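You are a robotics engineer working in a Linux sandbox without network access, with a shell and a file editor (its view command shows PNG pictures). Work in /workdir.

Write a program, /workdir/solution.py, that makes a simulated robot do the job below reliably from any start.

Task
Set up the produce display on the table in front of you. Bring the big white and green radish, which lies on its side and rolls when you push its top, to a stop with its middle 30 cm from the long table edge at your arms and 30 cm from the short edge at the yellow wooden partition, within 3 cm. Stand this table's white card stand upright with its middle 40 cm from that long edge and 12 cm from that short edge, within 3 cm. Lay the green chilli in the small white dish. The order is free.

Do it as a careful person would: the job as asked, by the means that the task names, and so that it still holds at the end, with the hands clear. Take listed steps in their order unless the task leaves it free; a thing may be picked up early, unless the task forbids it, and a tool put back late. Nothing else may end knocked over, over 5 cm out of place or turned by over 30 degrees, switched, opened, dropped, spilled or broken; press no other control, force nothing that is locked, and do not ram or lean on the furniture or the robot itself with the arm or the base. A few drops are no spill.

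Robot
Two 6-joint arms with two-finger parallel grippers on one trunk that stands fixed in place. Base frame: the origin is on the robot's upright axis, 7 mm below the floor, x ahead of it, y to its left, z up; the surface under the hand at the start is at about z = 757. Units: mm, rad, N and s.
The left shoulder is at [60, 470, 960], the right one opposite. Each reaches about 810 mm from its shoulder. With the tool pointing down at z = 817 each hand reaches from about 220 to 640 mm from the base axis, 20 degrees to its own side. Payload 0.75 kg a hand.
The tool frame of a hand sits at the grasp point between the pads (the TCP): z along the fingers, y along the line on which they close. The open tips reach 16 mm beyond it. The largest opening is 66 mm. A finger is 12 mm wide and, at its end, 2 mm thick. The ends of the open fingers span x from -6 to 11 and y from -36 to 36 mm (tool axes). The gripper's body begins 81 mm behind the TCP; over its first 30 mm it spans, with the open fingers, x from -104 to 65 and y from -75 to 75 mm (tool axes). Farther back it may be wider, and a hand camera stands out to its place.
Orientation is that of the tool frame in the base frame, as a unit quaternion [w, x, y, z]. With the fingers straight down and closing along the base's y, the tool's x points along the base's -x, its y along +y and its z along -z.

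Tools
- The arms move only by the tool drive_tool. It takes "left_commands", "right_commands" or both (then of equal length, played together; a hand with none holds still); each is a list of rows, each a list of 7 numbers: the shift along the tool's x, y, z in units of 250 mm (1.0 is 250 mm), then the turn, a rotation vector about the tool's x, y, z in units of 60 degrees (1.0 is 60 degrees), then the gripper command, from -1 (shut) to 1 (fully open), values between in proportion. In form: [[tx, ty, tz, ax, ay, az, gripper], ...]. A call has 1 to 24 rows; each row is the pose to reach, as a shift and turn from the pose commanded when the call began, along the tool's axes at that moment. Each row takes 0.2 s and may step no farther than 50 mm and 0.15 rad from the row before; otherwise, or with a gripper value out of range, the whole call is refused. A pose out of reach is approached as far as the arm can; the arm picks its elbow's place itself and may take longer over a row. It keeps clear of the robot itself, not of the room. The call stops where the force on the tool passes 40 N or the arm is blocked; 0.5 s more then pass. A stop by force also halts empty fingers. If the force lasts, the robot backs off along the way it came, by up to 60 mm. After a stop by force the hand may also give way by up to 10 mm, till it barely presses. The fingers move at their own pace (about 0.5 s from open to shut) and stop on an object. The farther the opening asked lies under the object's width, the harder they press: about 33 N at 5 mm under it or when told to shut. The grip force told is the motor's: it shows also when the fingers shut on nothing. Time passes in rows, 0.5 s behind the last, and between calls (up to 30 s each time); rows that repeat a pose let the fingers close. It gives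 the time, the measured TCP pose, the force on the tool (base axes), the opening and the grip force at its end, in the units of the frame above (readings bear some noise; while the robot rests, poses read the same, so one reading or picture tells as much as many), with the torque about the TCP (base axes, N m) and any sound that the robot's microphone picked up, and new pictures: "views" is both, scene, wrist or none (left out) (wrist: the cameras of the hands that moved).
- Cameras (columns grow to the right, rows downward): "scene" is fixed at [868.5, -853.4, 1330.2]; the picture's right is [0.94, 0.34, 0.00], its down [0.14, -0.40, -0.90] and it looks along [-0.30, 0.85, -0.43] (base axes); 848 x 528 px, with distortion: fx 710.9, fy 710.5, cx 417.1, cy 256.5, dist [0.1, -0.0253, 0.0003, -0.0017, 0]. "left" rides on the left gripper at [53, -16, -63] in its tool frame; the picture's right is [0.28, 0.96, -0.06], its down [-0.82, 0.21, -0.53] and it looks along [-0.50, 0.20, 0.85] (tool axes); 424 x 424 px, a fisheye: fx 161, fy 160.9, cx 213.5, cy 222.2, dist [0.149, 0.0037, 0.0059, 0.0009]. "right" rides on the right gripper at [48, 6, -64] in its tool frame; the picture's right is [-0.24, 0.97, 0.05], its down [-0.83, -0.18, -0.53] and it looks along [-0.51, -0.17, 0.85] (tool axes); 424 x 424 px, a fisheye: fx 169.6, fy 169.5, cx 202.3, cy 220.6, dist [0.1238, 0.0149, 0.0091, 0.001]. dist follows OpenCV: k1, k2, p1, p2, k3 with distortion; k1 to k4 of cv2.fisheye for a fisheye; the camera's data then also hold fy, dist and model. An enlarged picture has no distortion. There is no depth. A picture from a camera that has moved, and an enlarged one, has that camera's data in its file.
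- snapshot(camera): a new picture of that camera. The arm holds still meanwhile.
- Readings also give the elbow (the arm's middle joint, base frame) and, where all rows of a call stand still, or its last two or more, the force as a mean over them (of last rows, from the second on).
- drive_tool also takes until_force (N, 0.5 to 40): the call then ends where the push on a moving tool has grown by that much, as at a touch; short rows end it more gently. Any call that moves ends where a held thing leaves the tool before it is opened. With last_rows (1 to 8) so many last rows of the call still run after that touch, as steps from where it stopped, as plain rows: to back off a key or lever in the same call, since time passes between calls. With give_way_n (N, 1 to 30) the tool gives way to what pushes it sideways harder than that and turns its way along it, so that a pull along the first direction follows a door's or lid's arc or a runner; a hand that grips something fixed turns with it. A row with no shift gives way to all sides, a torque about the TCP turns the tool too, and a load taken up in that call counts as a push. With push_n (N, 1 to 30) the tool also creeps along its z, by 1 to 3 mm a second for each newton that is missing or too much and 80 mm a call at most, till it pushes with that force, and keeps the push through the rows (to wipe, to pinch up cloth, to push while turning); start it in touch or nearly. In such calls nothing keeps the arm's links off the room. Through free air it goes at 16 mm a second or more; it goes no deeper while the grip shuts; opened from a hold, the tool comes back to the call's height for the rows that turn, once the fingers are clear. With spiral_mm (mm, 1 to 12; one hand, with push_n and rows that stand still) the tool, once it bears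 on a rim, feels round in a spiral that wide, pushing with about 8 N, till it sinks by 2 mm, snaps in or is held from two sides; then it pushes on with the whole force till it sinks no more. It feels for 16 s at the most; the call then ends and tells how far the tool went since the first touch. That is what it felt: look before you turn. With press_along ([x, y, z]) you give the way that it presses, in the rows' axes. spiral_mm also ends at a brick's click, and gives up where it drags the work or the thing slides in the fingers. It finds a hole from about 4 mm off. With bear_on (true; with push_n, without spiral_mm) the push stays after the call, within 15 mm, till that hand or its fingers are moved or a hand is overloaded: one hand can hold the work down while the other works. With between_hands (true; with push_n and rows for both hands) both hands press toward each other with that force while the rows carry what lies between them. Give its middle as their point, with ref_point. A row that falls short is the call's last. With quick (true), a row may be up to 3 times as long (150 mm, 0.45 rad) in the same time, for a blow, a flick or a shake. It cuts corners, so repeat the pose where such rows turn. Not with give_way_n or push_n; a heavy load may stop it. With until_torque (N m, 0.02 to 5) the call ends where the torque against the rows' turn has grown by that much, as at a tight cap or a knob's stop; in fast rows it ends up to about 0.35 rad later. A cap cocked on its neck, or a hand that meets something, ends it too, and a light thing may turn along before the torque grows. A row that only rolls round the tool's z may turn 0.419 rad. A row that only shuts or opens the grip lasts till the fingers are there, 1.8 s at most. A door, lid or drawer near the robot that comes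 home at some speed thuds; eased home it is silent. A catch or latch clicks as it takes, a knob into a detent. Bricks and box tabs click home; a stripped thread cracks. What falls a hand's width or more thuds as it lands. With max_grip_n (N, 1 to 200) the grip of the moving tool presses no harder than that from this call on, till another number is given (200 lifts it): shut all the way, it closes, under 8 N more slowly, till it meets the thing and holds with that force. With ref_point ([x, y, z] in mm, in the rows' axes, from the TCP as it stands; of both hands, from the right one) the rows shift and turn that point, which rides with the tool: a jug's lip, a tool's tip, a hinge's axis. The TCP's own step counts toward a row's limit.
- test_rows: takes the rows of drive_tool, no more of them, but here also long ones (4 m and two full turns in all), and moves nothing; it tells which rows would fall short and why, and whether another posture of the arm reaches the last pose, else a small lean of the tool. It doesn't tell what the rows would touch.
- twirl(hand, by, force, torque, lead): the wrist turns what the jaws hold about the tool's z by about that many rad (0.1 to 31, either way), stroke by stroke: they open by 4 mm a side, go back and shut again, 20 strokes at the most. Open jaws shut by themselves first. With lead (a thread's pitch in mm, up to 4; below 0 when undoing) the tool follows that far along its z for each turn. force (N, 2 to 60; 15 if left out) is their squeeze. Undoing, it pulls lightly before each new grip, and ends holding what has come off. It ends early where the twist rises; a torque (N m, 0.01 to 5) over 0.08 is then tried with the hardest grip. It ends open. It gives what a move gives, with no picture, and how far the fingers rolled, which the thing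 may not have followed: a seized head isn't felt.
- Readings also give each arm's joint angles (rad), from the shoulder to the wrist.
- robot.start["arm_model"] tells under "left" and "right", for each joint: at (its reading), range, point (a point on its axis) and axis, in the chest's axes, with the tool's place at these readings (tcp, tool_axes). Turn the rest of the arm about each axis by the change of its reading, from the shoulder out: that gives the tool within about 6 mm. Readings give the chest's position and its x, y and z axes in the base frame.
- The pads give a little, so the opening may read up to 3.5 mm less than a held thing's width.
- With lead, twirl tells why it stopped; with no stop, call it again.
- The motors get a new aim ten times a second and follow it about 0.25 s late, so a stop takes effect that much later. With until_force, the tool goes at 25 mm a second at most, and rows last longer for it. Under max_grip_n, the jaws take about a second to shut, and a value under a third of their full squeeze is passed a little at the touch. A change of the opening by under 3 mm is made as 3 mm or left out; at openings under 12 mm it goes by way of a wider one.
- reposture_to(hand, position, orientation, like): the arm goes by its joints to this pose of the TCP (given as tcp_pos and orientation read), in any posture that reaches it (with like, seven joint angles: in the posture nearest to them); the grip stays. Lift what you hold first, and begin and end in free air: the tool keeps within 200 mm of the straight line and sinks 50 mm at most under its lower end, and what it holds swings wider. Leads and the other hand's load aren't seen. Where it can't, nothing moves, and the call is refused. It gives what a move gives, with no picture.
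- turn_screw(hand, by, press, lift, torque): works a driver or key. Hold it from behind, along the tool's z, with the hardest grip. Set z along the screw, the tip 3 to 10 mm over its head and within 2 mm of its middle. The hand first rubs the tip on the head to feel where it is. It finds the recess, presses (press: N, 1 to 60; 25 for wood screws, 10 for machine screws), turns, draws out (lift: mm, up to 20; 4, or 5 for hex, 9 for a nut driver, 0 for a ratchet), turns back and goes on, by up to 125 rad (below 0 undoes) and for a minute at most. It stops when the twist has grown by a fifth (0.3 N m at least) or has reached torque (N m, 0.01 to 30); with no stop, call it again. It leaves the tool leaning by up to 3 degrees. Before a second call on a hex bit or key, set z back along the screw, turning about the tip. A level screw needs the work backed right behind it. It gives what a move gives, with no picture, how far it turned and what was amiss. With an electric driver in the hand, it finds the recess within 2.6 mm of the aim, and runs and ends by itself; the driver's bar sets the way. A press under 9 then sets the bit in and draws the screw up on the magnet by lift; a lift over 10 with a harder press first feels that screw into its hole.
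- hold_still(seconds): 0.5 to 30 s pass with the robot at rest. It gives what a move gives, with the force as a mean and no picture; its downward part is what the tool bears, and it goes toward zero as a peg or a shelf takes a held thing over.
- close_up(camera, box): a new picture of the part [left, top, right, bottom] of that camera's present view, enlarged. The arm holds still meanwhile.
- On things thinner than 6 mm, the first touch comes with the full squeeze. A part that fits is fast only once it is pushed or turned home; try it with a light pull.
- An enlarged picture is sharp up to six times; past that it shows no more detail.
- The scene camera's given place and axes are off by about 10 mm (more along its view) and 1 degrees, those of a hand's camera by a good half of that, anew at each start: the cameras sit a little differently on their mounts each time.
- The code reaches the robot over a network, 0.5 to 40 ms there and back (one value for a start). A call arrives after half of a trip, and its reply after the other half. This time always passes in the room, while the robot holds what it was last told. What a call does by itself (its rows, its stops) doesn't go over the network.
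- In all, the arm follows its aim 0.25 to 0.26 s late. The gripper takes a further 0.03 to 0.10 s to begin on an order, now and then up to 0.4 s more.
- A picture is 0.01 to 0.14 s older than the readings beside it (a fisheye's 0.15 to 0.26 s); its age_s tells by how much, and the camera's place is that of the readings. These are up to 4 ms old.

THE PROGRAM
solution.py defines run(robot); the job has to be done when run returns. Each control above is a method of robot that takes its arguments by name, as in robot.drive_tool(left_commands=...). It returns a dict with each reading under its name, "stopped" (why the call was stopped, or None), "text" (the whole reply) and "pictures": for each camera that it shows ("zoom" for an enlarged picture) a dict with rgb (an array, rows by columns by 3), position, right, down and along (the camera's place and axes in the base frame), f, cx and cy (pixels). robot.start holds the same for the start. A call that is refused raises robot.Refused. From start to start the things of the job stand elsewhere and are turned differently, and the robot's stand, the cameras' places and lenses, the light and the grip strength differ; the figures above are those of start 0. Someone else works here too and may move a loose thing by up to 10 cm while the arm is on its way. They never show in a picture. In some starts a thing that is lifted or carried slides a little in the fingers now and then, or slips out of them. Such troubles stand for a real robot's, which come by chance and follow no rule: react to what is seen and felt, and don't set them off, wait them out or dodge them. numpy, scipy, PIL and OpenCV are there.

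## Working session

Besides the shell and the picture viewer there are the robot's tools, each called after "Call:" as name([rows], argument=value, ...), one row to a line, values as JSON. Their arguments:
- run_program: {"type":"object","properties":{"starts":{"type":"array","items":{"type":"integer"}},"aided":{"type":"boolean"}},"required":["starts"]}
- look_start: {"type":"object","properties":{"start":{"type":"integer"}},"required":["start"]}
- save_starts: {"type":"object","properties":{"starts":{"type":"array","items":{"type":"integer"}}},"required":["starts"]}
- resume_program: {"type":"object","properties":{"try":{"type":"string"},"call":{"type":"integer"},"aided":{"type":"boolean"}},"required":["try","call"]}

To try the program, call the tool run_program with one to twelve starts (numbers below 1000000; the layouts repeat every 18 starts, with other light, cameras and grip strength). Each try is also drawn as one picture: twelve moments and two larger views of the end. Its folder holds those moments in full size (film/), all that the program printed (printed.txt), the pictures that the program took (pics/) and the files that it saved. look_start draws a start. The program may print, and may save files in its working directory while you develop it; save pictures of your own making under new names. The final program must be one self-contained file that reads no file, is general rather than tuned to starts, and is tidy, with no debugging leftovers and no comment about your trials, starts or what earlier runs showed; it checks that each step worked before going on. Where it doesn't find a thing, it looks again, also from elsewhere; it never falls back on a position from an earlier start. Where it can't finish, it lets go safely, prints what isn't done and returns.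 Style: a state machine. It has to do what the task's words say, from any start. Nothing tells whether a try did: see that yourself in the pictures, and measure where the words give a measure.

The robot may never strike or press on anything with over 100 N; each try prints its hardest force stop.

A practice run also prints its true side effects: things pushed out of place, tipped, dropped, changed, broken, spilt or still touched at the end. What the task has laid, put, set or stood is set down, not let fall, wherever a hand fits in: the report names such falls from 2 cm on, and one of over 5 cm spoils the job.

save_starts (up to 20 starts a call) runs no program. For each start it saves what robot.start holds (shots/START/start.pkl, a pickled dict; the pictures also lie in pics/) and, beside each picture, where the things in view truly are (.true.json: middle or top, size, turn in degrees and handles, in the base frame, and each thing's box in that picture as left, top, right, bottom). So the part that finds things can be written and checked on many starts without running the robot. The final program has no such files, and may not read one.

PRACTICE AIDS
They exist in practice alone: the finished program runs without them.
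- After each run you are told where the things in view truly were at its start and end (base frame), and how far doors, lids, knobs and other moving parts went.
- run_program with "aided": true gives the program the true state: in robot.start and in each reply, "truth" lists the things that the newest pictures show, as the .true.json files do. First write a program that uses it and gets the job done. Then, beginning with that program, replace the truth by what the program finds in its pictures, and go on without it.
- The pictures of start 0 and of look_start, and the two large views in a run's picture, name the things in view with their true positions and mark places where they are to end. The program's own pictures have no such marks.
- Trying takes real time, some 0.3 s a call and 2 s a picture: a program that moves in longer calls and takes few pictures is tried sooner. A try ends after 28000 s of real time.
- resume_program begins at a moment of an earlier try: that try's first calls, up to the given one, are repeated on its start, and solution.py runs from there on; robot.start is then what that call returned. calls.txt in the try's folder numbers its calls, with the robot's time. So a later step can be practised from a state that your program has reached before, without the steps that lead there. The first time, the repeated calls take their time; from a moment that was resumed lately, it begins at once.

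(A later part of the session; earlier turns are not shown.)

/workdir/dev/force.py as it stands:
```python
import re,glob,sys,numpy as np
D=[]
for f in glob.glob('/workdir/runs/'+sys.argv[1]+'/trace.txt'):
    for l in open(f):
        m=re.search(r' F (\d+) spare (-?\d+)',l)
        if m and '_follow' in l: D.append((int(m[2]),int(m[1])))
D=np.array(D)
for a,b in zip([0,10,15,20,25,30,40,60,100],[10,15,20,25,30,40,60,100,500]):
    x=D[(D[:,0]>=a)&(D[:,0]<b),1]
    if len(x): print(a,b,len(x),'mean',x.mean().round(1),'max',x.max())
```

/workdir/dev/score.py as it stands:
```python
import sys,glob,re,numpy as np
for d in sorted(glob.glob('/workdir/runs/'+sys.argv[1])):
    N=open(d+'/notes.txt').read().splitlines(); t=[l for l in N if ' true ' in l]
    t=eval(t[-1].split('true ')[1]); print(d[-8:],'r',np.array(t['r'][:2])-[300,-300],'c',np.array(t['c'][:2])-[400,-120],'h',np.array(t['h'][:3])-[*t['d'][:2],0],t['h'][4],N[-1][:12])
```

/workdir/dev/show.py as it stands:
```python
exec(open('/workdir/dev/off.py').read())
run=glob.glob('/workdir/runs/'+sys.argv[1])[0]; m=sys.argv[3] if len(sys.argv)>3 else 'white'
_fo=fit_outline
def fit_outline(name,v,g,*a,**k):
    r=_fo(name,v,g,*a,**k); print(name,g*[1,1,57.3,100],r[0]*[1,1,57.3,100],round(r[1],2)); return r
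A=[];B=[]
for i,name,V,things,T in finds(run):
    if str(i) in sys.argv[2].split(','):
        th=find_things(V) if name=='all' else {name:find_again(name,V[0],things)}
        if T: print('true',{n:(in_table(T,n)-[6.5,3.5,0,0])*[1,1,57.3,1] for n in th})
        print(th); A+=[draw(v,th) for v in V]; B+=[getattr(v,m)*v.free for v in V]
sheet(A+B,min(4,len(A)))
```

Call:
run_program(starts=[54,55,2719,57,69,68], aided=true)

```text
start 54: the program ran to its end; ended at 383 s after 221 calls; force stops 0; side effects: none; picture: runs/022_start54/film.png
truly, at the start (base frame, mm): radish middle [486.0, 0.0, 797.0], turned 0.0 degrees; table two inner end top [653.0, 70.0, 757.0], turned -180.0 degrees; card stand middle [701.0, 283.0, 849.0], turned 6.0 degrees; green chilli middle [334.0, -313.0, 763.0], turned -4.0 degrees; side dish middle [360.0, 193.0, 770.0], turned 143.0 degrees; tissue box middle [760.0, -719.0, 805.0], turned 16.0 degrees
truly, at the end (base frame, mm): radish middle [558.0, 40.0, 797.0], turned -1.0 degrees; table two inner end top [653.0, 70.0, 757.0], turned -180.0 degrees; card stand middle [657.0, 220.0, 849.0], turned 5.0 degrees; green chilli middle [367.0, 196.0, 782.0], turned -2.0 degrees; side dish middle [357.0, 195.0, 770.0], turned 142.0 degrees
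Done: the radish is 4 mm from its place.
Done: the card is 2 mm from its place.
Done: the chilli is 12 mm from its place.

start 55: the program ran to its end; ended at 375 s after 216 calls; force stops 0; side effects: none; picture: runs/022_start55/film.png
truly, at the start (base frame, mm): radish middle [422.0, 65.0, 787.0], turned 7.0 degrees; table two inner end top [677.0, 112.0, 746.0], turned -177.0 degrees; card stand middle [687.0, 321.0, 839.0], turned 9.0 degrees; green chilli middle [417.0, -266.0, 752.0], turned 62.0 degrees; side dish middle [348.0, 199.0, 760.0], turned 151.0 degrees
truly, at the end (base frame, mm): radish middle [580.0, 80.0, 787.0], turned 7.0 degrees; table two inner end top [677.0, 112.0, 746.0], turned -177.0 degrees; card stand middle [678.0, 261.0, 839.0], turned 8.0 degrees; green chilli middle [356.0, 204.0, 772.0], turned 0.0 degrees; side dish middle [345.0, 201.0, 760.0], turned 151.0 degrees
Done: the radish is 6 mm from its place.
Done: the card is 4 mm from its place.
Done: the chilli is 10 mm from its place.

start 2719: the program ran to its end; ended at 378 s after 214 calls; force stops 0; side effects: none; picture: runs/022_start2719/film.png
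truly, at the start (base frame, mm): radish middle [422.0, 65.0, 787.0], turned 7.0 degrees; table two inner end top [677.0, 111.0, 746.0], turned -177.0 degrees; card stand middle [687.0, 321.0, 839.0], turned 9.0 degrees; green chilli middle [417.0, -266.0, 752.0], turned 62.0 degrees; side dish middle [348.0, 199.0, 760.0], turned 151.0 degrees; laminated card middle [581.0, 680.0, 746.0], turned -2.0 degrees
truly, at the end (base frame, mm): radish middle [581.0, 79.0, 787.0], turned 6.0 degrees; table two inner end top [677.0, 111.0, 746.0], turned -177.0 degrees; card stand middle [674.0, 261.0, 839.0], turned 7.0 degrees; green chilli middle [355.0, 201.0, 772.0], turned -4.0 degrees; side dish middle [345.0, 201.0, 760.0], turned 152.0 degrees
Done: the radish is 6 mm from its place.
Done: the card is 1 mm from its place.
Done: the chilli is 8 mm from its place.

start 57: the program ran to its end; ended at 310 s after 167 calls; force stops 0; side effects: none; picture: runs/022_start57/film.png
truly, at the start (base frame, mm): radish middle [421.0, -346.0, 801.0], turned -42.0 degrees; table two inner end top [577.0, -481.0, 758.0], turned 138.0 degrees; card stand middle [681.0, -413.0, 848.0], turned -36.0 degrees; green chilli middle [323.0, -584.0, 764.0], turned 80.0 degrees; side dish middle [481.0, -221.0, 772.0], turned -112.0 degrees
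truly, at the end (base frame, mm): radish middle [485.0, -441.0, 801.0], turned -41.0 degrees; table two inner end top [577.0, -481.0, 758.0], turned 138.0 degrees; card stand middle [686.0, -369.0, 848.0], turned -34.0 degrees; green chilli middle [477.0, -226.0, 783.0], turned 80.0 degrees; side dish middle [481.0, -216.0, 772.0], turned -114.0 degrees
Done: the radish is 2 mm from its place.
Done: the card is 5 mm from its place.
Done: the chilli is 16 mm from its place.

start 69: the program ran to its end; ended at 308 s after 160 calls; force stops 0; side effects: none; picture: runs/022_start69/film.png
truly, at the start (base frame, mm): radish middle [424.0, -46.0, 789.0], turned -3.0 degrees; table two inner end top [581.0, 33.0, 743.0], turned 177.0 degrees; card stand middle [601.0, 228.0, 833.0], turned 3.0 degrees; green chilli middle [336.0, -184.0, 749.0], turned 147.0 degrees; side dish middle [312.0, 117.0, 756.0], turned -98.0 degrees
truly, at the end (base frame, mm): radish middle [489.0, 13.0, 789.0], turned -3.0 degrees; table two inner end top [581.0, 33.0, 743.0], turned 177.0 degrees; card stand middle [598.0, 184.0, 833.0], turned 2.0 degrees; green chilli middle [321.0, 125.0, 767.0], turned -137.0 degrees; side dish middle [313.0, 117.0, 756.0], turned -98.0 degrees
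Setback in take_chilli: the chilli isn't where it was
Done: the radish is 8 mm from its place.
Done: the card is 3 mm from its place.
Done: the chilli is 20 mm from its place.

start 68: the program ran to its end; ended at 392 s after 219 calls; force stops 0; side effects: none; picture: runs/022_start68/film.png
truly, at the start (base frame, mm): radish middle [375.0, 42.0, 782.0], turned 4.0 degrees; table two inner end top [567.0, 82.0, 741.0], turned -176.0 degrees; card stand middle [568.0, 198.0, 828.0], turned 10.0 degrees; green chilli middle [433.0, -149.0, 748.0], turned 118.0 degrees; side dish middle [311.0, 224.0, 755.0], turned 159.0 degrees; laminated card middle [456.0, 647.0, 741.0], turned -1.0 degrees
truly, at the end (base frame, mm): radish middle [475.0, 42.0, 782.0], turned 4.0 degrees; table two inner end top [567.0, 82.0, 741.0], turned -176.0 degrees; card stand middle [566.0, 230.0, 828.0], turned 9.0 degrees; green chilli middle [319.0, 223.0, 767.0], turned 179.0 degrees; side dish middle [309.0, 224.0, 755.0], turned 160.0 degrees; laminated card middle [456.0, 647.0, 741.0], turned -1.0 degrees
Done: the radish is 3 mm from its place.
Done: the card is 3 mm from its place.
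Done: the chilli is 13 mm from its place.
```

```bash
cd /workdir && python dev/score.py '022*'; python dev/force.py '022*'; for f in runs/022*/notes.txt; do echo $f $(grep -c "> straddle" $f) $(grep -c "> take_card" $f) $(grep -c "> take_chilli" $f); done; sed -n '/FAULT relay/,/> check/p' runs/022_start55/trace.txt | cut -c1-190
```

```text
tart2719 r [2 8] c [5 5] h [10  0 26] 14 [214 378s] c
_start54 r [5 5] c [4 5] h [10  1 25] 14 [221 382s] c
_start55 r [1 8] c [9 4] h [11  3 26] 14 [216 375s] c
_start57 r [5 3] c [ 6 11] h [  4 -10  25] 14 [167 310s] c
_start68 r [5 2] c [9 3] h [ 9 -2 26] 14 [219 392s] c
_start69 r [ 9 10] c [9 7] h [ 8  8 24] 14 [160 308s] c
30 40 2 mean 22.5 max 26
40 60 103 mean 16.2 max 29
60 100 156 mean 16.9 max 25
100 500 333 mean 11.2 max 24
runs/022_start2719/notes.txt 1 1 3
runs/022_start54/notes.txt 1 1 3
runs/022_start55/notes.txt 1 1 3
runs/022_start57/notes.txt 1 1 2
runs/022_start68/notes.txt 1 1 3
runs/022_start69/notes.txt 1 1 2
[187 307s] FAULT relay
[187 307s] > choose
[187 307s]     chilli left cost 19 yaw -1 pitch 0 roll 0 detour 0 [0. 0.] [  69.6 -167.7]
[187 307s] > take_chilli
188 r move/_follow [ -28.3 -870.5  342. ] cmd [0 2 4] Fz -2.9 w 66.0 F 6 spare 199 err [-0.6 -2.3  2. ]
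189 l move/_follow [  79.9 -168.   253.4] cmd [ 2 -5 -1] Fz -3.5 w 45.4 F 15 spare 140 err [ 2.1 -0.6  3.4]
190 l move/_follow [  75.3 -165.9  128. ] cmd [-2  1 -5] Fz 4.9 w 45.4 F 5 spare 192 err [-2.5  1.5 -4. ]
191 l look/picture [  75.2 -165.9  127.8] cmd [-2  1 -5] Fz 4.9 w 45.4 F 5 spare 193
192 l move/_follow [  84.4 -167.3   59.8] cmd [-2  2 -7] Fz 6.0 w 45.4 F 7 spare 204 err [-0.3  0.2  2.8]
193 l look/picture [  84.3 -167.1   58.4] cmd [-2  1 -6] Fz 6.2 w 45.4 F 6 spare 204
194 l move/_follow [  89.  -167.    40.4] cmd [-3  2 -6] Fz 5.5 w 45.4 F 6 spare 204 err [ 0.6  0.3 -1.6]
195 l move/_follow [  88.6 -166.9   21.8] cmd [-3  2 -6] Fz 7.0 w 45.4 F 8 spare 206 err [ 0.2  0.4 -0.2]
196 l take_hold/grip [  88.3 -165.5   19.7] cmd [-3  0 -4] Fz 2.8 w 13.9 F 4 spare 206 h[88, -158, 27, -3, 14]
197 l take_hold/grip [  88.3 -165.5   19.7] cmd [-3  0 -4] Fz 3.4 w 13.9 F 5 spare 206
198 l move/_follow [  89.6 -166.3   42.4] cmd [ 3 -5 12] Fz -9.7 w 13.9 F 10 spare 201 err [ 1.2 -0.8 -3.3] h[89, -159, 49, -3, 14] d[73, -159, 14, 148, 0]
[198 341s] > carry_chilli
199 l move/_follow [  82.6 -167.    46.1] cmd [-1 -4  8] Fz -5.8 w 13.9 F 16 spare 207 err [2.4 0.6 0.4] h[82, -159, 53, -2, 14]
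[199 342s] > lay_chilli
200 l look/picture [  82.6 -167.    46.1] cmd [-1 -4  8] Fz -5.8 w 13.9 F 16 spare 207
201 l move/_follow [  86.1 -167.5   42. ] cmd [ 1 -1 -2] Fz 4.0 w 13.9 F 13 spare 206 err [ 0.7 -1.5 -0.7] h[86, -159, 49, -3, 15]
202 l look/picture [  86.2 -167.5   42. ] cmd [ 1 -1 -2] Fz 3.8 w 13.9 F 13 spare 206
203 l move/_follow [  85.2 -163.7   19.6] cmd [-4  3 -6] Fz 7.1 w 13.9 F 8 spare 210 err [-0.2  2.2 -0.1] h[84, -156, 26, -3, 14]
204 l lay_chill/grip [  84.8 -164.1   19.6] cmd [-4  3 -6] Fz 0.6 w 34.0 F 2 spare 210
205 l move/_follow [  84.7 -163.2   66.3] cmd [ 3 -6 11] Fz -9.9 w 34.0 F 10 spare 206 err [-0.1  0.9  1.7]
[205 350s]     {'ra': [295, -297, 4, 102], 'di': [69, -164, 1, 108], 'ca': [404, -122, 5, 103], 'ch': [77, -166, -3, 100]}
[205 350s]     true {'r': [301, -292, 41, 4, 0], 'c': [409, -116, 93, 5, 0], 'h': [84, -156, 26, -3, 14], 'd': [73, -159, 14, 148, 0]}
[205 350s] > check
```

```bash
cd /workdir && sed -n '/FAULT relay/,/> check/p' runs/022_start69/trace.txt | cut -c1-150; grep "{'ra" runs/022_start69/notes.txt | tail -2; n=$(sed -n '/FAULT relay/,/> check/p' runs/022_start69/trace.txt | grep look/picture | cut -d' ' -f1 | paste -sd,); python dev/show.py 022_start69 $n green
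```

```text
[141 241s] FAULT relay
[141 241s] > choose
[141 241s]     chilli left cost 21 yaw 46 pitch 0 roll 0 detour 0 [0. 0.] [ 120.6 -197.6]
[141 241s] > take_chilli
142 l move/_follow [ 136.4 -184.   249.4] cmd [ 0 -1 -2] Fz -6.6 w 44.1 F 18 spare 111 err [ 1.9  0.5 -0.6]
143 l move/_follow [ 136.  -186.2  133.4] cmd [-1  1 -6] Fz 6.6 w 44.1 F 7 spare 159 err [ 1.4 -1.8  1.4]
144 l look/picture [ 136.1 -186.2  133.4] cmd [-2  1 -6] Fz 6.5 w 44.1 F 7 spare 159
145 l move/_follow [ 134.6 -187.7   57.8] cmd [-3  2 -7] Fz 6.2 w 44.1 F 7 spare 174 err [0.5 0.  0.8]
146 l look/picture [ 134.6 -187.7   57.7] cmd [-3  2 -7] Fz 6.2 w 44.1 F 6 spare 174
[146 278s] Setback in take_chilli: the chilli isn't where it was
[146 278s] > let_go
147 l let_go/ease [ 134.7 -187.6   57.8] cmd [0 0 0] Fz 1.1 w 44.1 F 3 spare 174
148 l let_go/grip [ 134.7 -187.6   57.8] cmd [0 0 0] Fz 1.7 w 44.1 F 3 spare 174
149 l move/_follow [ 134.9 -186.9  113.6] cmd [ 2 -3 15] Fz -9.5 w 44.1 F 10 spare 162 err [ 0.2  0.7 -4.2]
[149 283s] > check
[141 241s]     {'ra': [301, -292, -2, 114], 'di': [121, -198, -2, 102], 'ca': [402, -118, 4, 100], 'ch': [135, -184, 46, 100]}
[159 300s]     {'ra': [301, -292, -1, 114], 'di': [121, -198, 8, 102], 'ca': [402, -118, 4, 100], 'ch': [135, -184, 46, 100]}
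true {'chilli': array([ 129. , -190.2, -134. ,   86. ])}
{'chilli': array([ 134.1, -187.8,    0.8,    1. ])}
true {'chilli': array([ 129. , -190.2, -134. ,   86. ])}
{'chilli': array([   2.7, -187. ,    1.6,    1. ])}
```

View /workdir/out/a.png

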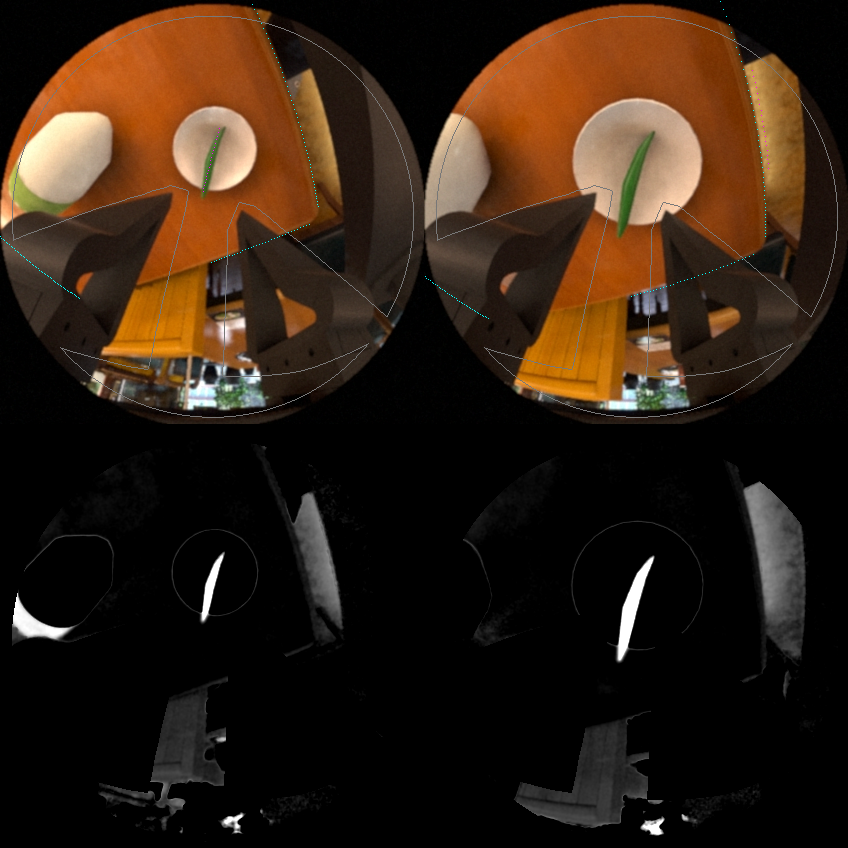

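```bash
cd /workdir && wc -l src/*.py && cat src/a_base.py src/b_view.py
```

```text
  187 src/a_base.py
  239 src/b_view.py
  231 src/c_find.py
  245 src/d_arm.py
  108 src/e_plan.py
  328 src/f_job.py
 1338 total
"""Set up the produce display: radish and card stand to their marks, chilli into the dish.

Places are given in the table frame, in mm: the origin is the table's corner between the long edge
at the arms and the short edge at the partition, x runs away from the arms, y toward the partition
and z up. The hand cameras find that frame, and the errors of the arms, from the table's outline.

A tool pose is [x, y, z, yaw, lean_x, lean_y] of the point between the fingertips; lean is the
angle by which the fingers point away from straight down. A sighting is [x, y, yaw, scale].
"""
import collections
import contextlib
import copy
import itertools

import cv2
import numpy as np
from scipy.ndimage import gaussian_filter1d, map_coordinates
from scipy.spatial import cKDTree
from scipy.spatial.transform import Rotation

DEG = np.pi / 180
UP = np.array([0.0, 0.0, 1.0])

GOALS = {"radish": np.array([300.0, -300.0]), "card": np.array([400.0, -120.0])}
AIMED_MISS = {"radish": 12.0, "card": 12.0, "chilli": 32.0}
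ALLOWED_MISS = {"radish": 30.0, "card": 30.0, "chilli": 32.0}
MAX_ATTEMPTS = {"radish": 7, "card": 7, "chilli": 12}
MAX_SEARCHES, MAX_SETBACKS = 2, 25

TABLE_HEIGHT = 752.0
TABLE_WIDTH, TABLE_LENGTH, EDGE_RADIUS = 787.0, 1280.0, 12.0
GRILL_MIDDLE, GRILL_RADIUS = np.array([393.0, -732.0]), 186.5
PARTITION_X, PARTITION_Y, PARTITION_TOP, SCREEN_Y, SCREEN_TOP = 295.0, 55.0, 155.0, 72.0, 280.0

RADISH_RADIUS = 42.0
RADISH_PROFILE = np.array([[-91, 6], [-53, 33], [3, 42], [55, 40], [84, 22]], float)
CARD_WIDTH, CARD_THICKNESS, CARD_HEIGHT, CARD_FOOT = 101.0, 5.5, 181.0, 54.0
DISH_RADIUS, DISH_HEIGHT = 51.0, 28.0
CHILLI_LENGTH, CHILLI_RADIUS, CHILLI_IN_DISH = 89.0, 6.3, 26.0

FINGERS_DOWN = np.diag([-1.0, 1.0, -1.0])
FINGERTIP = np.array([0.0, 0.0, 16.0])
OPEN, AJAR = 66.0, 44.0
GRIP_FORCE = {"card": 15, "chilli": 6}
HELD_WIDTH = {"card": (1.5, 11), "chilli": (7, 21)}
TRAVEL_HEIGHT, CARRY_HEIGHT, EDGE_MARGIN = 250.0, 42.0, 65.0
# Reach to keep in reserve: in a nearly straight arm, joint friction reads as a large force.
LEAST_SPARE, PLANNED_SPARE, EASY_SPARE = 12.0, 22.0, 50.0
# In the base frame: where the left hand waits, and a place that both hands reach.
PARKING, MIDWAY = np.array([280, 500]), np.array([320, 0])


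class Setback(Exception):
    """A step did not work; the job looks again before it goes on."""


# ---------------------------------------------------------------- geometry

def rot(vector):
    """Rotation matrix of a rotation vector."""
    return cv2.Rodrigues(np.asarray(vector, float))[0]


def rotvec(matrix):
    return Rotation.from_matrix(matrix).as_rotvec()


def norm(vectors):
    return np.linalg.norm(vectors, axis=-1)


def heading(yaw):
    return np.array([np.cos(yaw), np.sin(yaw)])


def bearing(vector):
    return np.arctan2(vector[1], vector[0])


def wrap(angle):
    return (angle + np.pi) % (2 * np.pi) - np.pi


def tool_pose(xy, z, yaw, pitch=0.0, roll=0.0):
    """Pose with the fingers leaning ahead by pitch and to their left by roll."""
    return np.r_[xy, z, yaw, pitch * heading(yaw) + roll * heading(yaw + np.pi / 2)]


def attitude(pose):
    return rot([pose[5], -pose[4], 0]) @ rot(pose[3] * UP) @ FINGERS_DOWN


def at_height(pose, z):
    return np.r_[pose[:2], z, pose[3:]]


def drawn_back(pose, distance):
    return np.r_[pose[:3] - distance * attitude(pose)[:, 2], pose[3:]]


def carried(pose, old, new):
    """The pose that keeps its place on a thing as that goes from one sighting to another."""
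    turn = new[2] - old[2]
    flat = rot(turn * UP)[:2, :2]
    return np.r_[new[:2] + flat @ (pose[:2] - old[:2]), pose[2], pose[3] + turn, flat @ pose[4:]]


def between(first, last, step):
    """Poses on the straight way from first (left out) to last, at most step apart."""
    change = last - first
    count = int(np.ceil(max(norm(change[:3]) / step, norm(change[3:]) * 250 / step, 1)))
    return [first + change * k / count for k in range(1, count + 1)]


def grid(xs, ys, z):
    return np.stack(np.meshgrid(xs, ys, [z], indexing="ij"), -1)[:, :, 0].astype(float)


def placed(points, sighting):
    """A thing's own points in the table frame."""
    return sighting[3] * points @ rot(sighting[2] * UP).T + np.r_[sighting[:2], 0]


def box_points(xs, ys, zs):
    return np.array(list(itertools.product(xs, ys, zs)), float)


def ring_points(radius, z, count=40):
    angles = np.linspace(0, 2 * np.pi, count, endpoint=False)
    return np.c_[radius * heading(angles).T, np.full(count, z)]


def radish_points(stations):
    rings = [ring_points(np.interp(x, *RADISH_PROFILE.T), x, 24) for x in stations]
    return np.vstack(rings)[:, ::-1] + RADISH_RADIUS * UP


def sides(size, count=2):
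    return np.linspace(-size / 2, size / 2, count)


# Convex parts, whose outlines are fitted to the pictures.
PARTS = {
    "radish": [radish_points(RADISH_PROFILE[:, 0])],
    "dish": [ring_points(DISH_RADIUS, DISH_HEIGHT)],
    "card": [box_points(sides(CARD_WIDTH), sides(CARD_THICKNESS), (4, CARD_HEIGHT)),
             box_points(sides(CARD_WIDTH), sides(CARD_FOOT), (0, 4))],
}
# Points on the surfaces, for keeping clear.
SURFACES = {
    "radish": radish_points(np.linspace(-91, 91, 14)),
    "dish": ring_points(DISH_RADIUS, DISH_HEIGHT),
    "card": np.vstack([box_points(sides(CARD_WIDTH, 6), [0], np.linspace(0, CARD_HEIGHT, 10)),
                       box_points(sides(CARD_WIDTH, 6), sides(CARD_FOOT), [4])]),
    "chilli": box_points(sides(CHILLI_LENGTH, 7), [0], [CHILLI_RADIUS]),
}
PARTITION = np.vstack([
    box_points(np.arange(PARTITION_X, 800, 20), [PARTITION_Y], np.linspace(0, PARTITION_TOP, 8)),
    box_points(np.arange(PARTITION_X, 800, 20), [SCREEN_Y], np.linspace(PARTITION_TOP, SCREEN_TOP, 7)),
])
# Fingers, camera and body of a hand, in its tool frame.
HAND = np.vstack([box_points([0], sides(50, 3), [16]), box_points(sides(30), sides(90), [-30]),
                  box_points((45, 70), sides(50, 3), [-55]),
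                  box_points(np.linspace(-104, 65, 6), sides(150, 5), [-81])])


def hand_points(pose):
    return (HAND - FINGERTIP) @ attitude(pose).T + pose[:3]


def robust_step(jacobian, residual, spread, information, offset):
    """Gauss-Newton step with a Cauchy loss and a Gaussian prior; gives step and new information."""
    step = np.zeros(len(offset))
    for _ in range(5):
        weighted = jacobian.T / (spread ** 2 + (residual + jacobian @ step) ** 2)
        total = information + weighted @ jacobian
        step = -np.linalg.solve(total, information @ offset + weighted @ residual)
    return step, total


def slopes(function, values, steps):
    """Value and Jacobian of a function, by differences."""
    base = function(values)
    columns = [(function(values + change) - base) / step for change, step in zip(np.diag(steps), steps)]
    return base, np.array(columns).T


# ---------------------------------------------------------------- pictures

def sample(image, pixels, order=1):
    return map_coordinates(image, [pixels[..., 1], pixels[..., 0]], order=order)


class View:
    """A picture of a hand camera, with its colour maps and its place in the table frame."""

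    def __init__(self, arm, picture):
        self.arm, self.joints, self.lens = arm, arm.joints, picture
        self.position, self.axes = arm.mount
        self.free = self._free_pixels(arm.width)
        red, green, blue = cv2.split(cv2.GaussianBlur(picture["rgb"].astype(np.float32), (0, 0), 0.7))
        self.wood = red - 0.6 * blue
        self.grey = 1 - (red - blue) / (red + 10)
        free = self.free > 0
        top = free & (self.wood >= np.percentile(self.wood[free], 75))
        level = np.median(red[top])
        blueness, greenness = blue / (red + 8), green / (red + 8)
        top_blue, top_green = min(np.median(blueness[top]), 0.4), min(np.median(greenness[top]), 0.7)
        self.wood /= level
        self.white = (np.clip((blueness - top_blue) / (0.7 - top_blue), 0, 1)
                      * np.clip((green / level - 0.25) / 0.15, 0, 1))
        self.green = (np.clip((greenness - top_green) / (1.0 - top_green), 0, 1)
                      * np.clip(((green - blue) / (green + 8) - 0.25) / 0.15, 0, 1))
        self.pale = np.clip((greenness - top_green) / (0.92 - top_green), 0, 1) * np.clip(green / level / 0.2, 0, 1)

    def _free_pixels(self, width):
        """Pixels inside the lens's circle and off the fingers; the camera is still in the tool frame."""
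        rows, columns = np.indices(self.lens["rgb"].shape[:2])
        free = np.uint8(np.hypot(columns - self.lens["cx"], rows - self.lens["cy"]) < 1.29 * self.lens["f"])
        for side in (1, -1):
            slices = []
            for back in np.linspace(-5, 75, 12):
                points = box_points(np.linspace(-10 - 0.3 * back, 15 + 0.12 * back, 6),
                                    side * (width / 2 + np.linspace(-5, 8 + 0.4 * back, 6)), [16 - back])
                slices.append(self.project(points[self.facing(points, 0.1)]))
            for pair in zip(slices, slices[1:]):
                if len(pair[0]):
                    cv2.fillConvexPoly(free, cv2.convexHull(np.int32(np.vstack(pair))), 0)
        return free

    def moved(self, position, axes):
        view = copy.copy(self)
        view.position, view.axes = position, axes
        return view

    def project(self, points):
        local = (points - self.position) @ self.axes
        across = norm(local[..., :2]) + 1e-9
        angle = np.minimum(np.arctan2(across, local[..., 2]), 1.7)
        radius = angle * np.polyval([*self.lens["dist"][::-1], 1], angle ** 2)
        return (local[..., :2] * (radius / across)[..., None] * [self.lens["f"], self.lens["fy"]]
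                + [self.lens["cx"], self.lens["cy"]])

    def facing(self, points, cosine):
        rays = points - self.position
        return rays @ self.axes[:, 2] > cosine * norm(rays)

    def sees(self, points):
        return sample(self.free, self.project(points), 0) > 0

    def read(self, image, points):
        """A colour map at these points, 0 where they are hidden."""
        return sample(image * self.free, self.project(points))

    def normals(self, points, tangents):
        """Unit normals in the picture, to the left of the tangents."""
        along = self.project(points + 0.5 * tangents / norm(tangents)[:, None]) - self.project(points)
        return np.c_[along[:, 1], -along[:, 0]] / (norm(along)[:, None] + 1e-9)

    def spaced(self, points, gap):
        """Indices of the visible ones of a row of points, thinned to one in every gap pixels."""
        way = np.r_[0, np.cumsum(norm(np.diff(self.project(points), axis=0)))]
        chosen = np.unique(way // gap, return_index=True)[1]
        return chosen[self.sees(points[chosen])]

    def edges(self, image, points, normals, reach):
        """Where a map falls most along the normals, within reach pixels, and by how much."""
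        blur = max(0.7, reach / 7)
        shifts = np.arange(-reach - 3 * blur, reach + 3 * blur + 0.1, 0.5)
        centres = self.project(points)
        pixels = centres[:, None] + normals[:, None] * shifts[:, None]
        fall = -gaussian_filter1d(sample(image, pixels), 2 * blur, axis=1, order=1) * 5 * blur
        before, here, after = fall[:, :-2], fall[:, 1:-1], fall[:, 2:]
        shifts = shifts[1:-1]
        free = sample(self.free, pixels[:, 1:-1], 0) > 0
        usable = (here >= before) & (here > after) & (abs(shifts) <= reach) & free
        best = (np.arange(len(points)), np.argmax(usable * here * (1 - 0.35 * (shifts / reach) ** 2), axis=1))
        fine = 0.25 * (before[best] - after[best]) / np.minimum(before[best] - 2 * here[best] + after[best], -1e-9)
        return centres + normals * (shifts[best[1]] + fine * usable[best])[:, None], here[best] * usable[best]


# ---------------------------------------------------------------- the table and the arms' errors

LONG_EDGE, SHORT_EDGE, GRILL_RING = 0, 1, 4


def table_outline(eye):
    """Points, tangents and numbers of the table's rounded edges and its grill ring, as seen from eye."""
    corners = np.array([[0, -TABLE_LENGTH, 0], [0, 0, 0], [TABLE_WIDTH, 0, 0], [TABLE_WIDTH, -TABLE_LENGTH, 0]])
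    rows = []
    for number, (first, last) in enumerate(zip(corners, np.roll(corners, -1, axis=0))):
        length = norm(last - first)
        along = (last - first) / length
        outward = np.cross(UP, along)
        axis = first - EDGE_RADIUS * (outward + UP)
        to_eye = np.array([(eye - axis) @ outward, (eye - axis) @ UP])
        grazed = heading(bearing(to_eye) - np.arccos(min(1, EDGE_RADIUS / norm(to_eye))))
        start = axis + EDGE_RADIUS * (grazed[0] * outward + grazed[1] * UP)
        rows += [np.r_[start + way * along, along, number] for way in np.arange(25, length - 25, 6)]
    rows += [np.r_[spoke + np.r_[GRILL_MIDDLE, 0], spoke[1], -spoke[0], 0, GRILL_RING]
             for spoke in ring_points(GRILL_RADIUS, 1, 90)]
    rows = np.array(rows)
    rays = rows[:, :3] - eye
    crossing = eye + rays * (abs(PARTITION_Y - eye[1]) / (abs(rays[:, 1]) + 1e-6))[:, None]
    at_partition = (rows[:, 6] == SHORT_EDGE) & (crossing[:, 0] > PARTITION_X - 25) & (crossing[:, 2] > -700)
    rows = rows[~at_partition]
    return rows[:, :3], rows[:, 3:6], rows[:, 6]


def corner_guesses(view):
    """The likeliest [x, y, yaw] of the table's corner in a picture that is placed over the table top."""
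    cell = 6
    axis = np.arange(-900, 900, cell)
    flat = grid(axis, axis, 0)
    below = np.r_[view.position[:2], 0]
    found = []
    for yaw in np.arange(-60, 61, 3) * DEG:
        points = flat @ rot(yaw * UP).T + below
        pixels = view.project(points)
        seen = cv2.erode(sample(view.free, pixels, 0), np.ones((5, 5)))
        by_x, by_y = np.gradient(cv2.GaussianBlur(sample(view.wood, pixels), (0, 0), 1.2))
        long_edge = cv2.dilate(np.clip((by_x - 2 * abs(by_y)) / 0.06, 0, 1) * seen, np.ones((5, 1)))
        short_edge = cv2.dilate(np.clip((-by_y - 2 * abs(by_x)) / 0.06, 0, 1) * seen, np.ones((1, 5)))
        inside = cv2.blur(long_edge, (80, 1), anchor=(79, 0))
        beyond = cv2.blur(long_edge, (30, 1), anchor=(0, 0))
        score = np.maximum(inside - 0.3 * beyond, 0) * cv2.blur(short_edge, (1, 45), anchor=(0, 0))
        best = np.unravel_index(score.argmax(), score.shape)
        found.append((score[best], np.r_[points[best][:2], yaw]))
    guesses = []
    for score, guess in sorted(found, key=lambda item: -item[0]):
        if score > 0.05 and all(norm((guess - other) * [1, 1, 400]) > 90 for other in guesses):
            guesses.append(guess)
    return guesses[:3]


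class Calibration:
    """The table's place in the base frame, and each arm's joint offsets and camera mount error."""

    ARM_SPREAD = np.r_[np.array([0.8, 0.6, 0.6, 3, 2, 3]) * DEG, 4, 4, 4, np.full(3, 0.5 * DEG)]
    SPREAD = np.r_[30, 30, 9, 4 * DEG, ARM_SPREAD, ARM_SPREAD]
    PLAY = np.r_[1.5, 1.5, 1.5, np.full(3, 0.3 * DEG)]
    OWN = {"left": np.r_[0:16], "right": np.r_[0:4, 16:28]}

    def __init__(self, corner=(0, 0, 0)):
        self.values = np.r_[corner[:2], TABLE_HEIGHT, corner[2], np.zeros(24)]
        self.covariance = np.diag(self.SPREAD ** 2)
        self.agreeing, self.checked = np.zeros(5), 0

    def yaw(self):
        return self.values[3]

    def frame(self):
        return self.values[:3], rot(self.yaw() * UP)

    def on_table(self, xy):
        """A place given in the base frame, in the table frame."""
        origin, turn = self.frame()
        return (xy - origin[:2]) @ turn[:2, :2]

    def offsets(self, arm):
        return self.values[self.OWN[arm.side]][4:10]

    def place(self, view, own=None):
        """The view, moved to where its camera was if the table's and its arm's values are these."""
        own = self.values[self.OWN[view.arm.side]] if own is None else own
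        tcp, axes, _ = view.arm.forward(view.joints + own[4:10])
        position, turn = view.arm.mount
        back = rot(-own[3] * UP)
        return view.moved(back @ (tcp + axes @ (position + own[10:13]) - own[:3]),
                          back @ axes @ rot(own[13:16]) @ turn)

    def _edge_misses(self, view, own, reach):
        """How far the table's outline lies off the picture's edges, with slopes and edge numbers."""
        seen = self.place(view, own)
        points, tangents, numbers = table_outline(seen.position)
        chosen = seen.spaced(points, 8)
        points, numbers, normals = points[chosen], numbers[chosen], seen.normals(points[chosen], tangents[chosen])
        ring = numbers == GRILL_RING
        pixels, contrast = seen.edges(view.wood, points, normals, reach)
        pixels[ring], contrast[ring] = seen.edges(view.grey, points[ring], normals[ring], reach)
        sharp = contrast > 0.07

        def misses(values):
            return np.sum((self.place(view, values).project(points[sharp]) - pixels[sharp]) * normals[sharp], 1)

        return *slopes(misses, own, self.SPREAD[:16] / 100), numbers[sharp], len(points)

    def absorb(self, views, reaches):
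        """Fit the values to the table's outline in these views; gives the views, placed."""
        size = len(self.values)
        prior = np.r_[self.values, np.zeros(6 * len(views))]
        information = np.diag(np.r_[np.zeros(size), np.tile(self.PLAY ** -2.0, len(views))])
        information[:size, :size] = np.linalg.inv(self.covariance + np.diag((self.SPREAD / 100) ** 2))
        picks = [np.eye(len(prior))[self.OWN[view.arm.side]] for view in views]
        for index, pick in enumerate(picks):
            pick[10:, size + 6 * index:size + 6 * index + 6] = np.eye(6)
        state = prior.copy()
        for reach in reaches:
            misses, jacobians, numbers, counts = zip(*(self._edge_misses(view, pick @ state, reach)
                                                       for view, pick in zip(views, picks)))
            misses, jacobian = np.concatenate(misses), np.vstack([j @ pick for j, pick in zip(jacobians, picks)])
            step, total = robust_step(jacobian, misses, max(0.9, reach / 5), information, state - prior)
            state += step
        self.values, self.covariance = state[:size], np.linalg.inv(total)[:size, :size]
        self.agreeing = np.bincount(np.concatenate(numbers)[abs(misses) < 1.5].astype(int), minlength=5)
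        self.checked = sum(counts)
        return [self.place(view, pick @ state) for view, pick in zip(views, picks)]

    def trusted(self):
        """Whether the last views bore out both edges that the job measures from."""
        return (self.agreeing[LONG_EDGE] >= 20 and self.agreeing[SHORT_EDGE] >= 6
                and self.agreeing.sum() >= 0.6 * self.checked)


FINE = (7, 5, 3, 3)
COARSE_TO_FINE = (24, 20, 14, 10, *FINE)


def locate_table(views):
    """The calibration that fits these views best, or None if they don't show the table."""
    fits = [Calibration(guess) for view in views for guess in corner_guesses(Calibration().place(view))]
    for fit in fits:
        fit.absorb(views, COARSE_TO_FINE)
    return max((fit for fit in fits if fit.trusted()), key=lambda fit: fit.agreeing.sum(), default=None)
```

```bash
cd /workdir && cat src/c_find.py
```

```text
# ---------------------------------------------------------------- finding the things

def outline(view, corners):
    """The outline of a convex part in a view, as weights of its corners: points and tangents."""
    rays = corners - view.position
    rays /= norm(rays)[:, None]
    ahead = rays.mean(0) / norm(rays.mean(0))
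    across = np.cross(view.axes[:, 1], ahead)
    flat = rays @ np.c_[across, np.cross(ahead, across)] / np.maximum(rays @ ahead, 0.05)[:, None]
    hull = cv2.convexHull(np.float32(1000 * flat), returnPoints=False).ravel()
    unit = np.eye(len(corners))
    points, tangents = [], []
    for first, last in zip(hull, np.roll(hull, -1)):
        count = int(norm(corners[last] - corners[first]) / 4) + 1
        for share in (np.arange(count) + 0.5) / count:
            points.append((1 - share) * unit[first] + share * unit[last])
            tangents.append(unit[last] - unit[first])
    return np.array(points), np.array(tangents)


def covered(view, parts, margin=3):
    """The pixels that these convex parts hide."""
    mask = np.zeros_like(view.free)
    for corners in parts:
        if view.facing(corners, 0.4).any():
            cv2.fillPoly(mask, [np.int32(view.project(outline(view, corners)[0] @ corners).round())], 1)
    return cv2.dilate(mask, np.ones((2 * margin + 1, 2 * margin + 1)))


def without(view, things):
    """The view with these things, given by name, taken as hidden."""
    view = copy.copy(view)
    parts = [placed(part, sighting) for name, sighting in things.items() if sighting is not None
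             for part in PARTS[name]]
    view.free = view.free * (1 - covered(view, parts))
    return view


def outline_misses(name, view, sighting, reach):
    """For each part: how far its outline lies off the picture's edges, slopes, and the points tried."""
    colour = view.pale if name == "radish" else view.white
    for index, part in enumerate(PARTS[name]):
        corners = placed(part, sighting)
        weights, tangents = outline(view, corners)
        chosen = view.spaced(weights @ corners, 4)
        in_front = covered(view, [placed(other, sighting) for other in PARTS[name][:index]])
        chosen = chosen[sample(in_front, view.project(weights[chosen] @ corners), 0) == 0]
        own, points = weights[chosen] @ part, weights[chosen] @ corners
        normals = view.normals(points, tangents[chosen] @ corners)
        per_mm = view.lens["f"] / norm(corners.mean(0) - view.position)
        pixels, contrast = view.edges(colour, points, normals, np.clip(reach * per_mm, 2.5, 20))
        sharp = contrast > 0.12

        def misses(values):
            away = view.project(placed(own[sharp], values)) - pixels[sharp]
            return np.sum(away * normals[sharp], 1) / (0.7 + 1.2 * per_mm)

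        yield *slopes(misses, sighting, [0.1, 0.1, 0.001, 0.001]), len(points)


def fit_outline(name, views, guess, scale_spread):
    """Fit a thing to its outline; gives the sighting and the share of the outline that bears it out."""
    information = np.diag(np.array([40, 40, 0.4, scale_spread]) ** -2.0)
    sighting = np.array(guess, float)
    for reach in (20, 20, 14, 9, 6, 4):
        misses, jacobians, counts = zip(*(part for view in views
                                          for part in outline_misses(name, view, sighting, reach)))
        misses = np.concatenate(misses)
        sighting += robust_step(np.vstack(jacobians), misses, reach / 4, information, sighting - guess)[0]
    if not 0.8 < sighting[3] < 1.3:
        return sighting, 0.0
    return sighting, np.sum(abs(misses) < 1.5) / max(sum(counts), 20)


TOP_X, TOP_Y = np.arange(-10, TABLE_WIDTH, 4.0), np.arange(-900, 10, 4.0)


def plan_view(view, colour, z):
    """A colour map as seen from straight above, for things at height z."""
    return view.read(colour, grid(TOP_X, TOP_Y, z))


def peaks(score, least, count):
    """The cells of the highest, separate tops of a map."""
    score, cells = score.copy(), []
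    while len(cells) < count and score.max() > least:
        cells.append(np.unravel_index(score.argmax(), score.shape))
        cv2.circle(score, (int(cells[-1][1]), int(cells[-1][0])), 14, 0, -1)
    return cells


def disc(radius, size):
    inside = np.float32(norm(np.indices((size, size)).T - size // 2) <= radius)
    return inside / inside.sum()


def radish_guesses(views):
    """Wide green patches, with the way from their white side."""
    yaws = np.arange(0, 360, 6) * DEG
    tail = box_points(np.arange(-130, -50, 10), sides(60, 7), [RADISH_RADIUS])
    for view in views:
        patches = cv2.filter2D(plan_view(view, view.green, RADISH_RADIUS), -1, disc(10, 21))
        for i, j in peaks(patches, 0.15, 2):
            green = np.array([TOP_X[i], TOP_Y[j]])
            tails = np.array([placed(tail, np.r_[green, yaw, 1]) for yaw in yaws])
            whiteness = (sum(other.read(other.white, tails).sum(1) for other in views)
                         / (sum(other.sees(tails).sum(1) for other in views) + 10))
            if whiteness.max() > 0.25:
                yaw = yaws[whiteness.argmax()]
                yield np.r_[green - 48 * heading(yaw), wrap(yaw), 1]


def dish_guesses(views):
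    """White discs with no white around them."""
    around = np.float32((disc(17, 35) > 0) & (disc(14.5, 35) == 0))
    for view in views:
        discs = cv2.filter2D(plan_view(view, view.white, DISH_HEIGHT), -1, disc(12, 35) - around / around.sum())
        for i, j in peaks(discs, 0.3, 2):
            yield np.array([TOP_X[i], TOP_Y[j], 0, 1])


def card_guesses(views):
    """Lines on the table over which the views agree that it is white up to a card's height."""
    total, weight = 0, 0
    for view in views:
        levels = [view.project(grid(TOP_X, TOP_Y, z)) for z in np.linspace(10, CARD_HEIGHT - 15, 7)]
        total = total + sum(sample(np.minimum(2 * view.white, 1) * view.free, pixels) for pixels in levels)
        weight = weight + sum(sample(np.float32(view.free), pixels) for pixels in levels)
    columns = np.float32(total / (weight + 5))
    yaws = np.arange(-90, 90, 10) * DEG
    lines = []
    for yaw in yaws:
        cells = np.int32(np.round(12 + np.outer(sides(22, 45), heading(yaw))))
        kernel = np.zeros((25, 25), np.float32)
        np.add.at(kernel, tuple(cells.T), 1 / len(cells))
        lines.append(cv2.filter2D(columns, -1, kernel))
    for i, j in peaks(np.max(lines, 0) - 0.5 * cv2.blur(columns, (25, 25)), 0.15, 4):
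        for turn in (0, 20 * DEG, -20 * DEG):
            yield np.array([TOP_X[i], TOP_Y[j], yaws[np.argmax([line[i, j] for line in lines])] + turn, 1])


GUESSES = {"radish": radish_guesses, "dish": dish_guesses, "card": card_guesses}
HIDDEN_BY = {"radish": (), "dish": ("radish",), "card": ("radish", "dish"), "chilli": ("radish",)}


def find_solid(name, views, last=None):
    """Where the radish, the dish or the card stand is in these views, or None."""
    guesses = [] if last is None else [last]
    for guess in GUESSES[name](views):
        if all(norm(guess[:2] - other[:2]) > 10 or abs(wrap(guess[2] - other[2])) > 0.2 for other in guesses):
            guesses.append(guess if last is None else np.r_[guess[:3], last[3]])
    # Seen edge-on, the card's size can't be told from its distance, so a known size is kept.
    scale_spread = 0.005 if name == "card" and last is not None else 0.05
    fits = [fit_outline(name, views, guess, scale_spread) for guess in guesses
            if norm(guess[:2] - GRILL_MIDDLE) > GRILL_RADIUS - 50]
    sighting, share = max(fits, key=lambda fit: fit[1], default=(None, 0))
    return sighting if share > 0.6 else None


def chilli_in(view, z):
    """The most chilli-like thin green streak in a view, taken to lie at height z, or None."""
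    points = grid(np.arange(-10, TABLE_WIDTH, 1.5), np.arange(-1000, 10, 1.5), z)
    pixels = view.project(points)
    count, labels, stats, _ = cv2.connectedComponentsWithStats(np.uint8(sample(view.green * view.free, pixels) > 0.5))
    streaks = []
    for label in range(1, count):
        if not 150 < stats[label, cv2.CC_STAT_AREA] < 1200:
            continue
        streak = points[labels == label][:, :2]
        middle = streak.mean(0)
        along, across = np.linalg.svd(streak - middle, full_matrices=False)[2]
        way = (streak - middle) @ along
        length, width = np.ptp(way), 4 * np.std((streak - middle) @ across)
        middle = middle + along * (way.max() + way.min()) / 2
        whole = view.sees(np.c_[middle + np.outer(sides(length + 12, 7), along), np.full(7, z)]).all()
        if whole and 60 < length < 115 and width < 0.33 * length:
            on_grill = norm(middle - GRILL_MIDDLE) < GRILL_RADIUS
            streaks.append((abs(length - CHILLI_LENGTH) + 100 * on_grill, np.r_[middle, bearing(along), 1]))
    return min(streaks, key=lambda item: item[0], default=(0, None))[1]


def find_chilli(views, z):
    """Where the chilli is, by the view that has it nearest and most from above, or None."""
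    found = [(view, chilli_in(view, z)) for view in views]
    found = [(view.position[2] + 2 * norm(view.position[:2] - sighting[:2])
              + 1000 * (norm(sighting[:2] - GRILL_MIDDLE) < GRILL_RADIUS), sighting)
             for view, sighting in found if sighting is not None]
    return min(found, key=lambda item: item[0], default=(0, None))[1]


def held_chilli(view, pose, z):
    """Where the chilli is that the fingers hold at height z, by its end under the camera; or None."""
    points = grid(np.arange(-80, 50), np.arange(-25, 25), z)
    in_hand = np.r_[pose[[0, 1, 3]], 1]
    green = sample(view.green, view.project(placed(points, in_hand))) > 0.5
    rows = np.flatnonzero(green.sum(1) >= 2)
    rows = max(np.split(rows, np.flatnonzero(np.diff(rows) > 3) + 1), key=len)
    if len(rows) < 20:
        return None
    end, body = points[rows[0]][green[rows[0]]].mean(0), points[rows][green[rows]].mean(0)
    middle = np.array([end[0] + CHILLI_LENGTH / 2, (end[1] + body[1]) / 2, z])
    return np.r_[placed(middle, in_hand)[:2], in_hand[2:]]


def find_thing(name, views, things):
    """Where a thing is in these views, or None; things holds what is known so far."""
    views = [without(view, {other: things[other] for other in HIDDEN_BY[name]}) for view in views]
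    if name != "chilli":
        return find_solid(name, views, things[name])
    raised, dish = find_chilli(views, CHILLI_IN_DISH), things["dish"]
    if raised is not None and dish is not None and norm(raised[:2] - dish[:2]) < DISH_RADIUS:
        return raised
    lying = find_chilli(views, CHILLI_RADIUS)
    return raised if lying is None else lying


def find_things(views):
    things = dict.fromkeys(HIDDEN_BY)
    for name in things:
        things[name] = find_thing(name, views, things)
    return things


def find_again(name, view, things):
    """A known thing in a new view, with its yaw counted on from the known one; or None."""
    seen, yaw = find_thing(name, [view], things), things[name][2]
    if seen is not None:
        ways = 1 if name == "radish" else 2
        seen[2] = yaw + wrap(ways * (seen[2] - yaw)) / ways
    return seen
```

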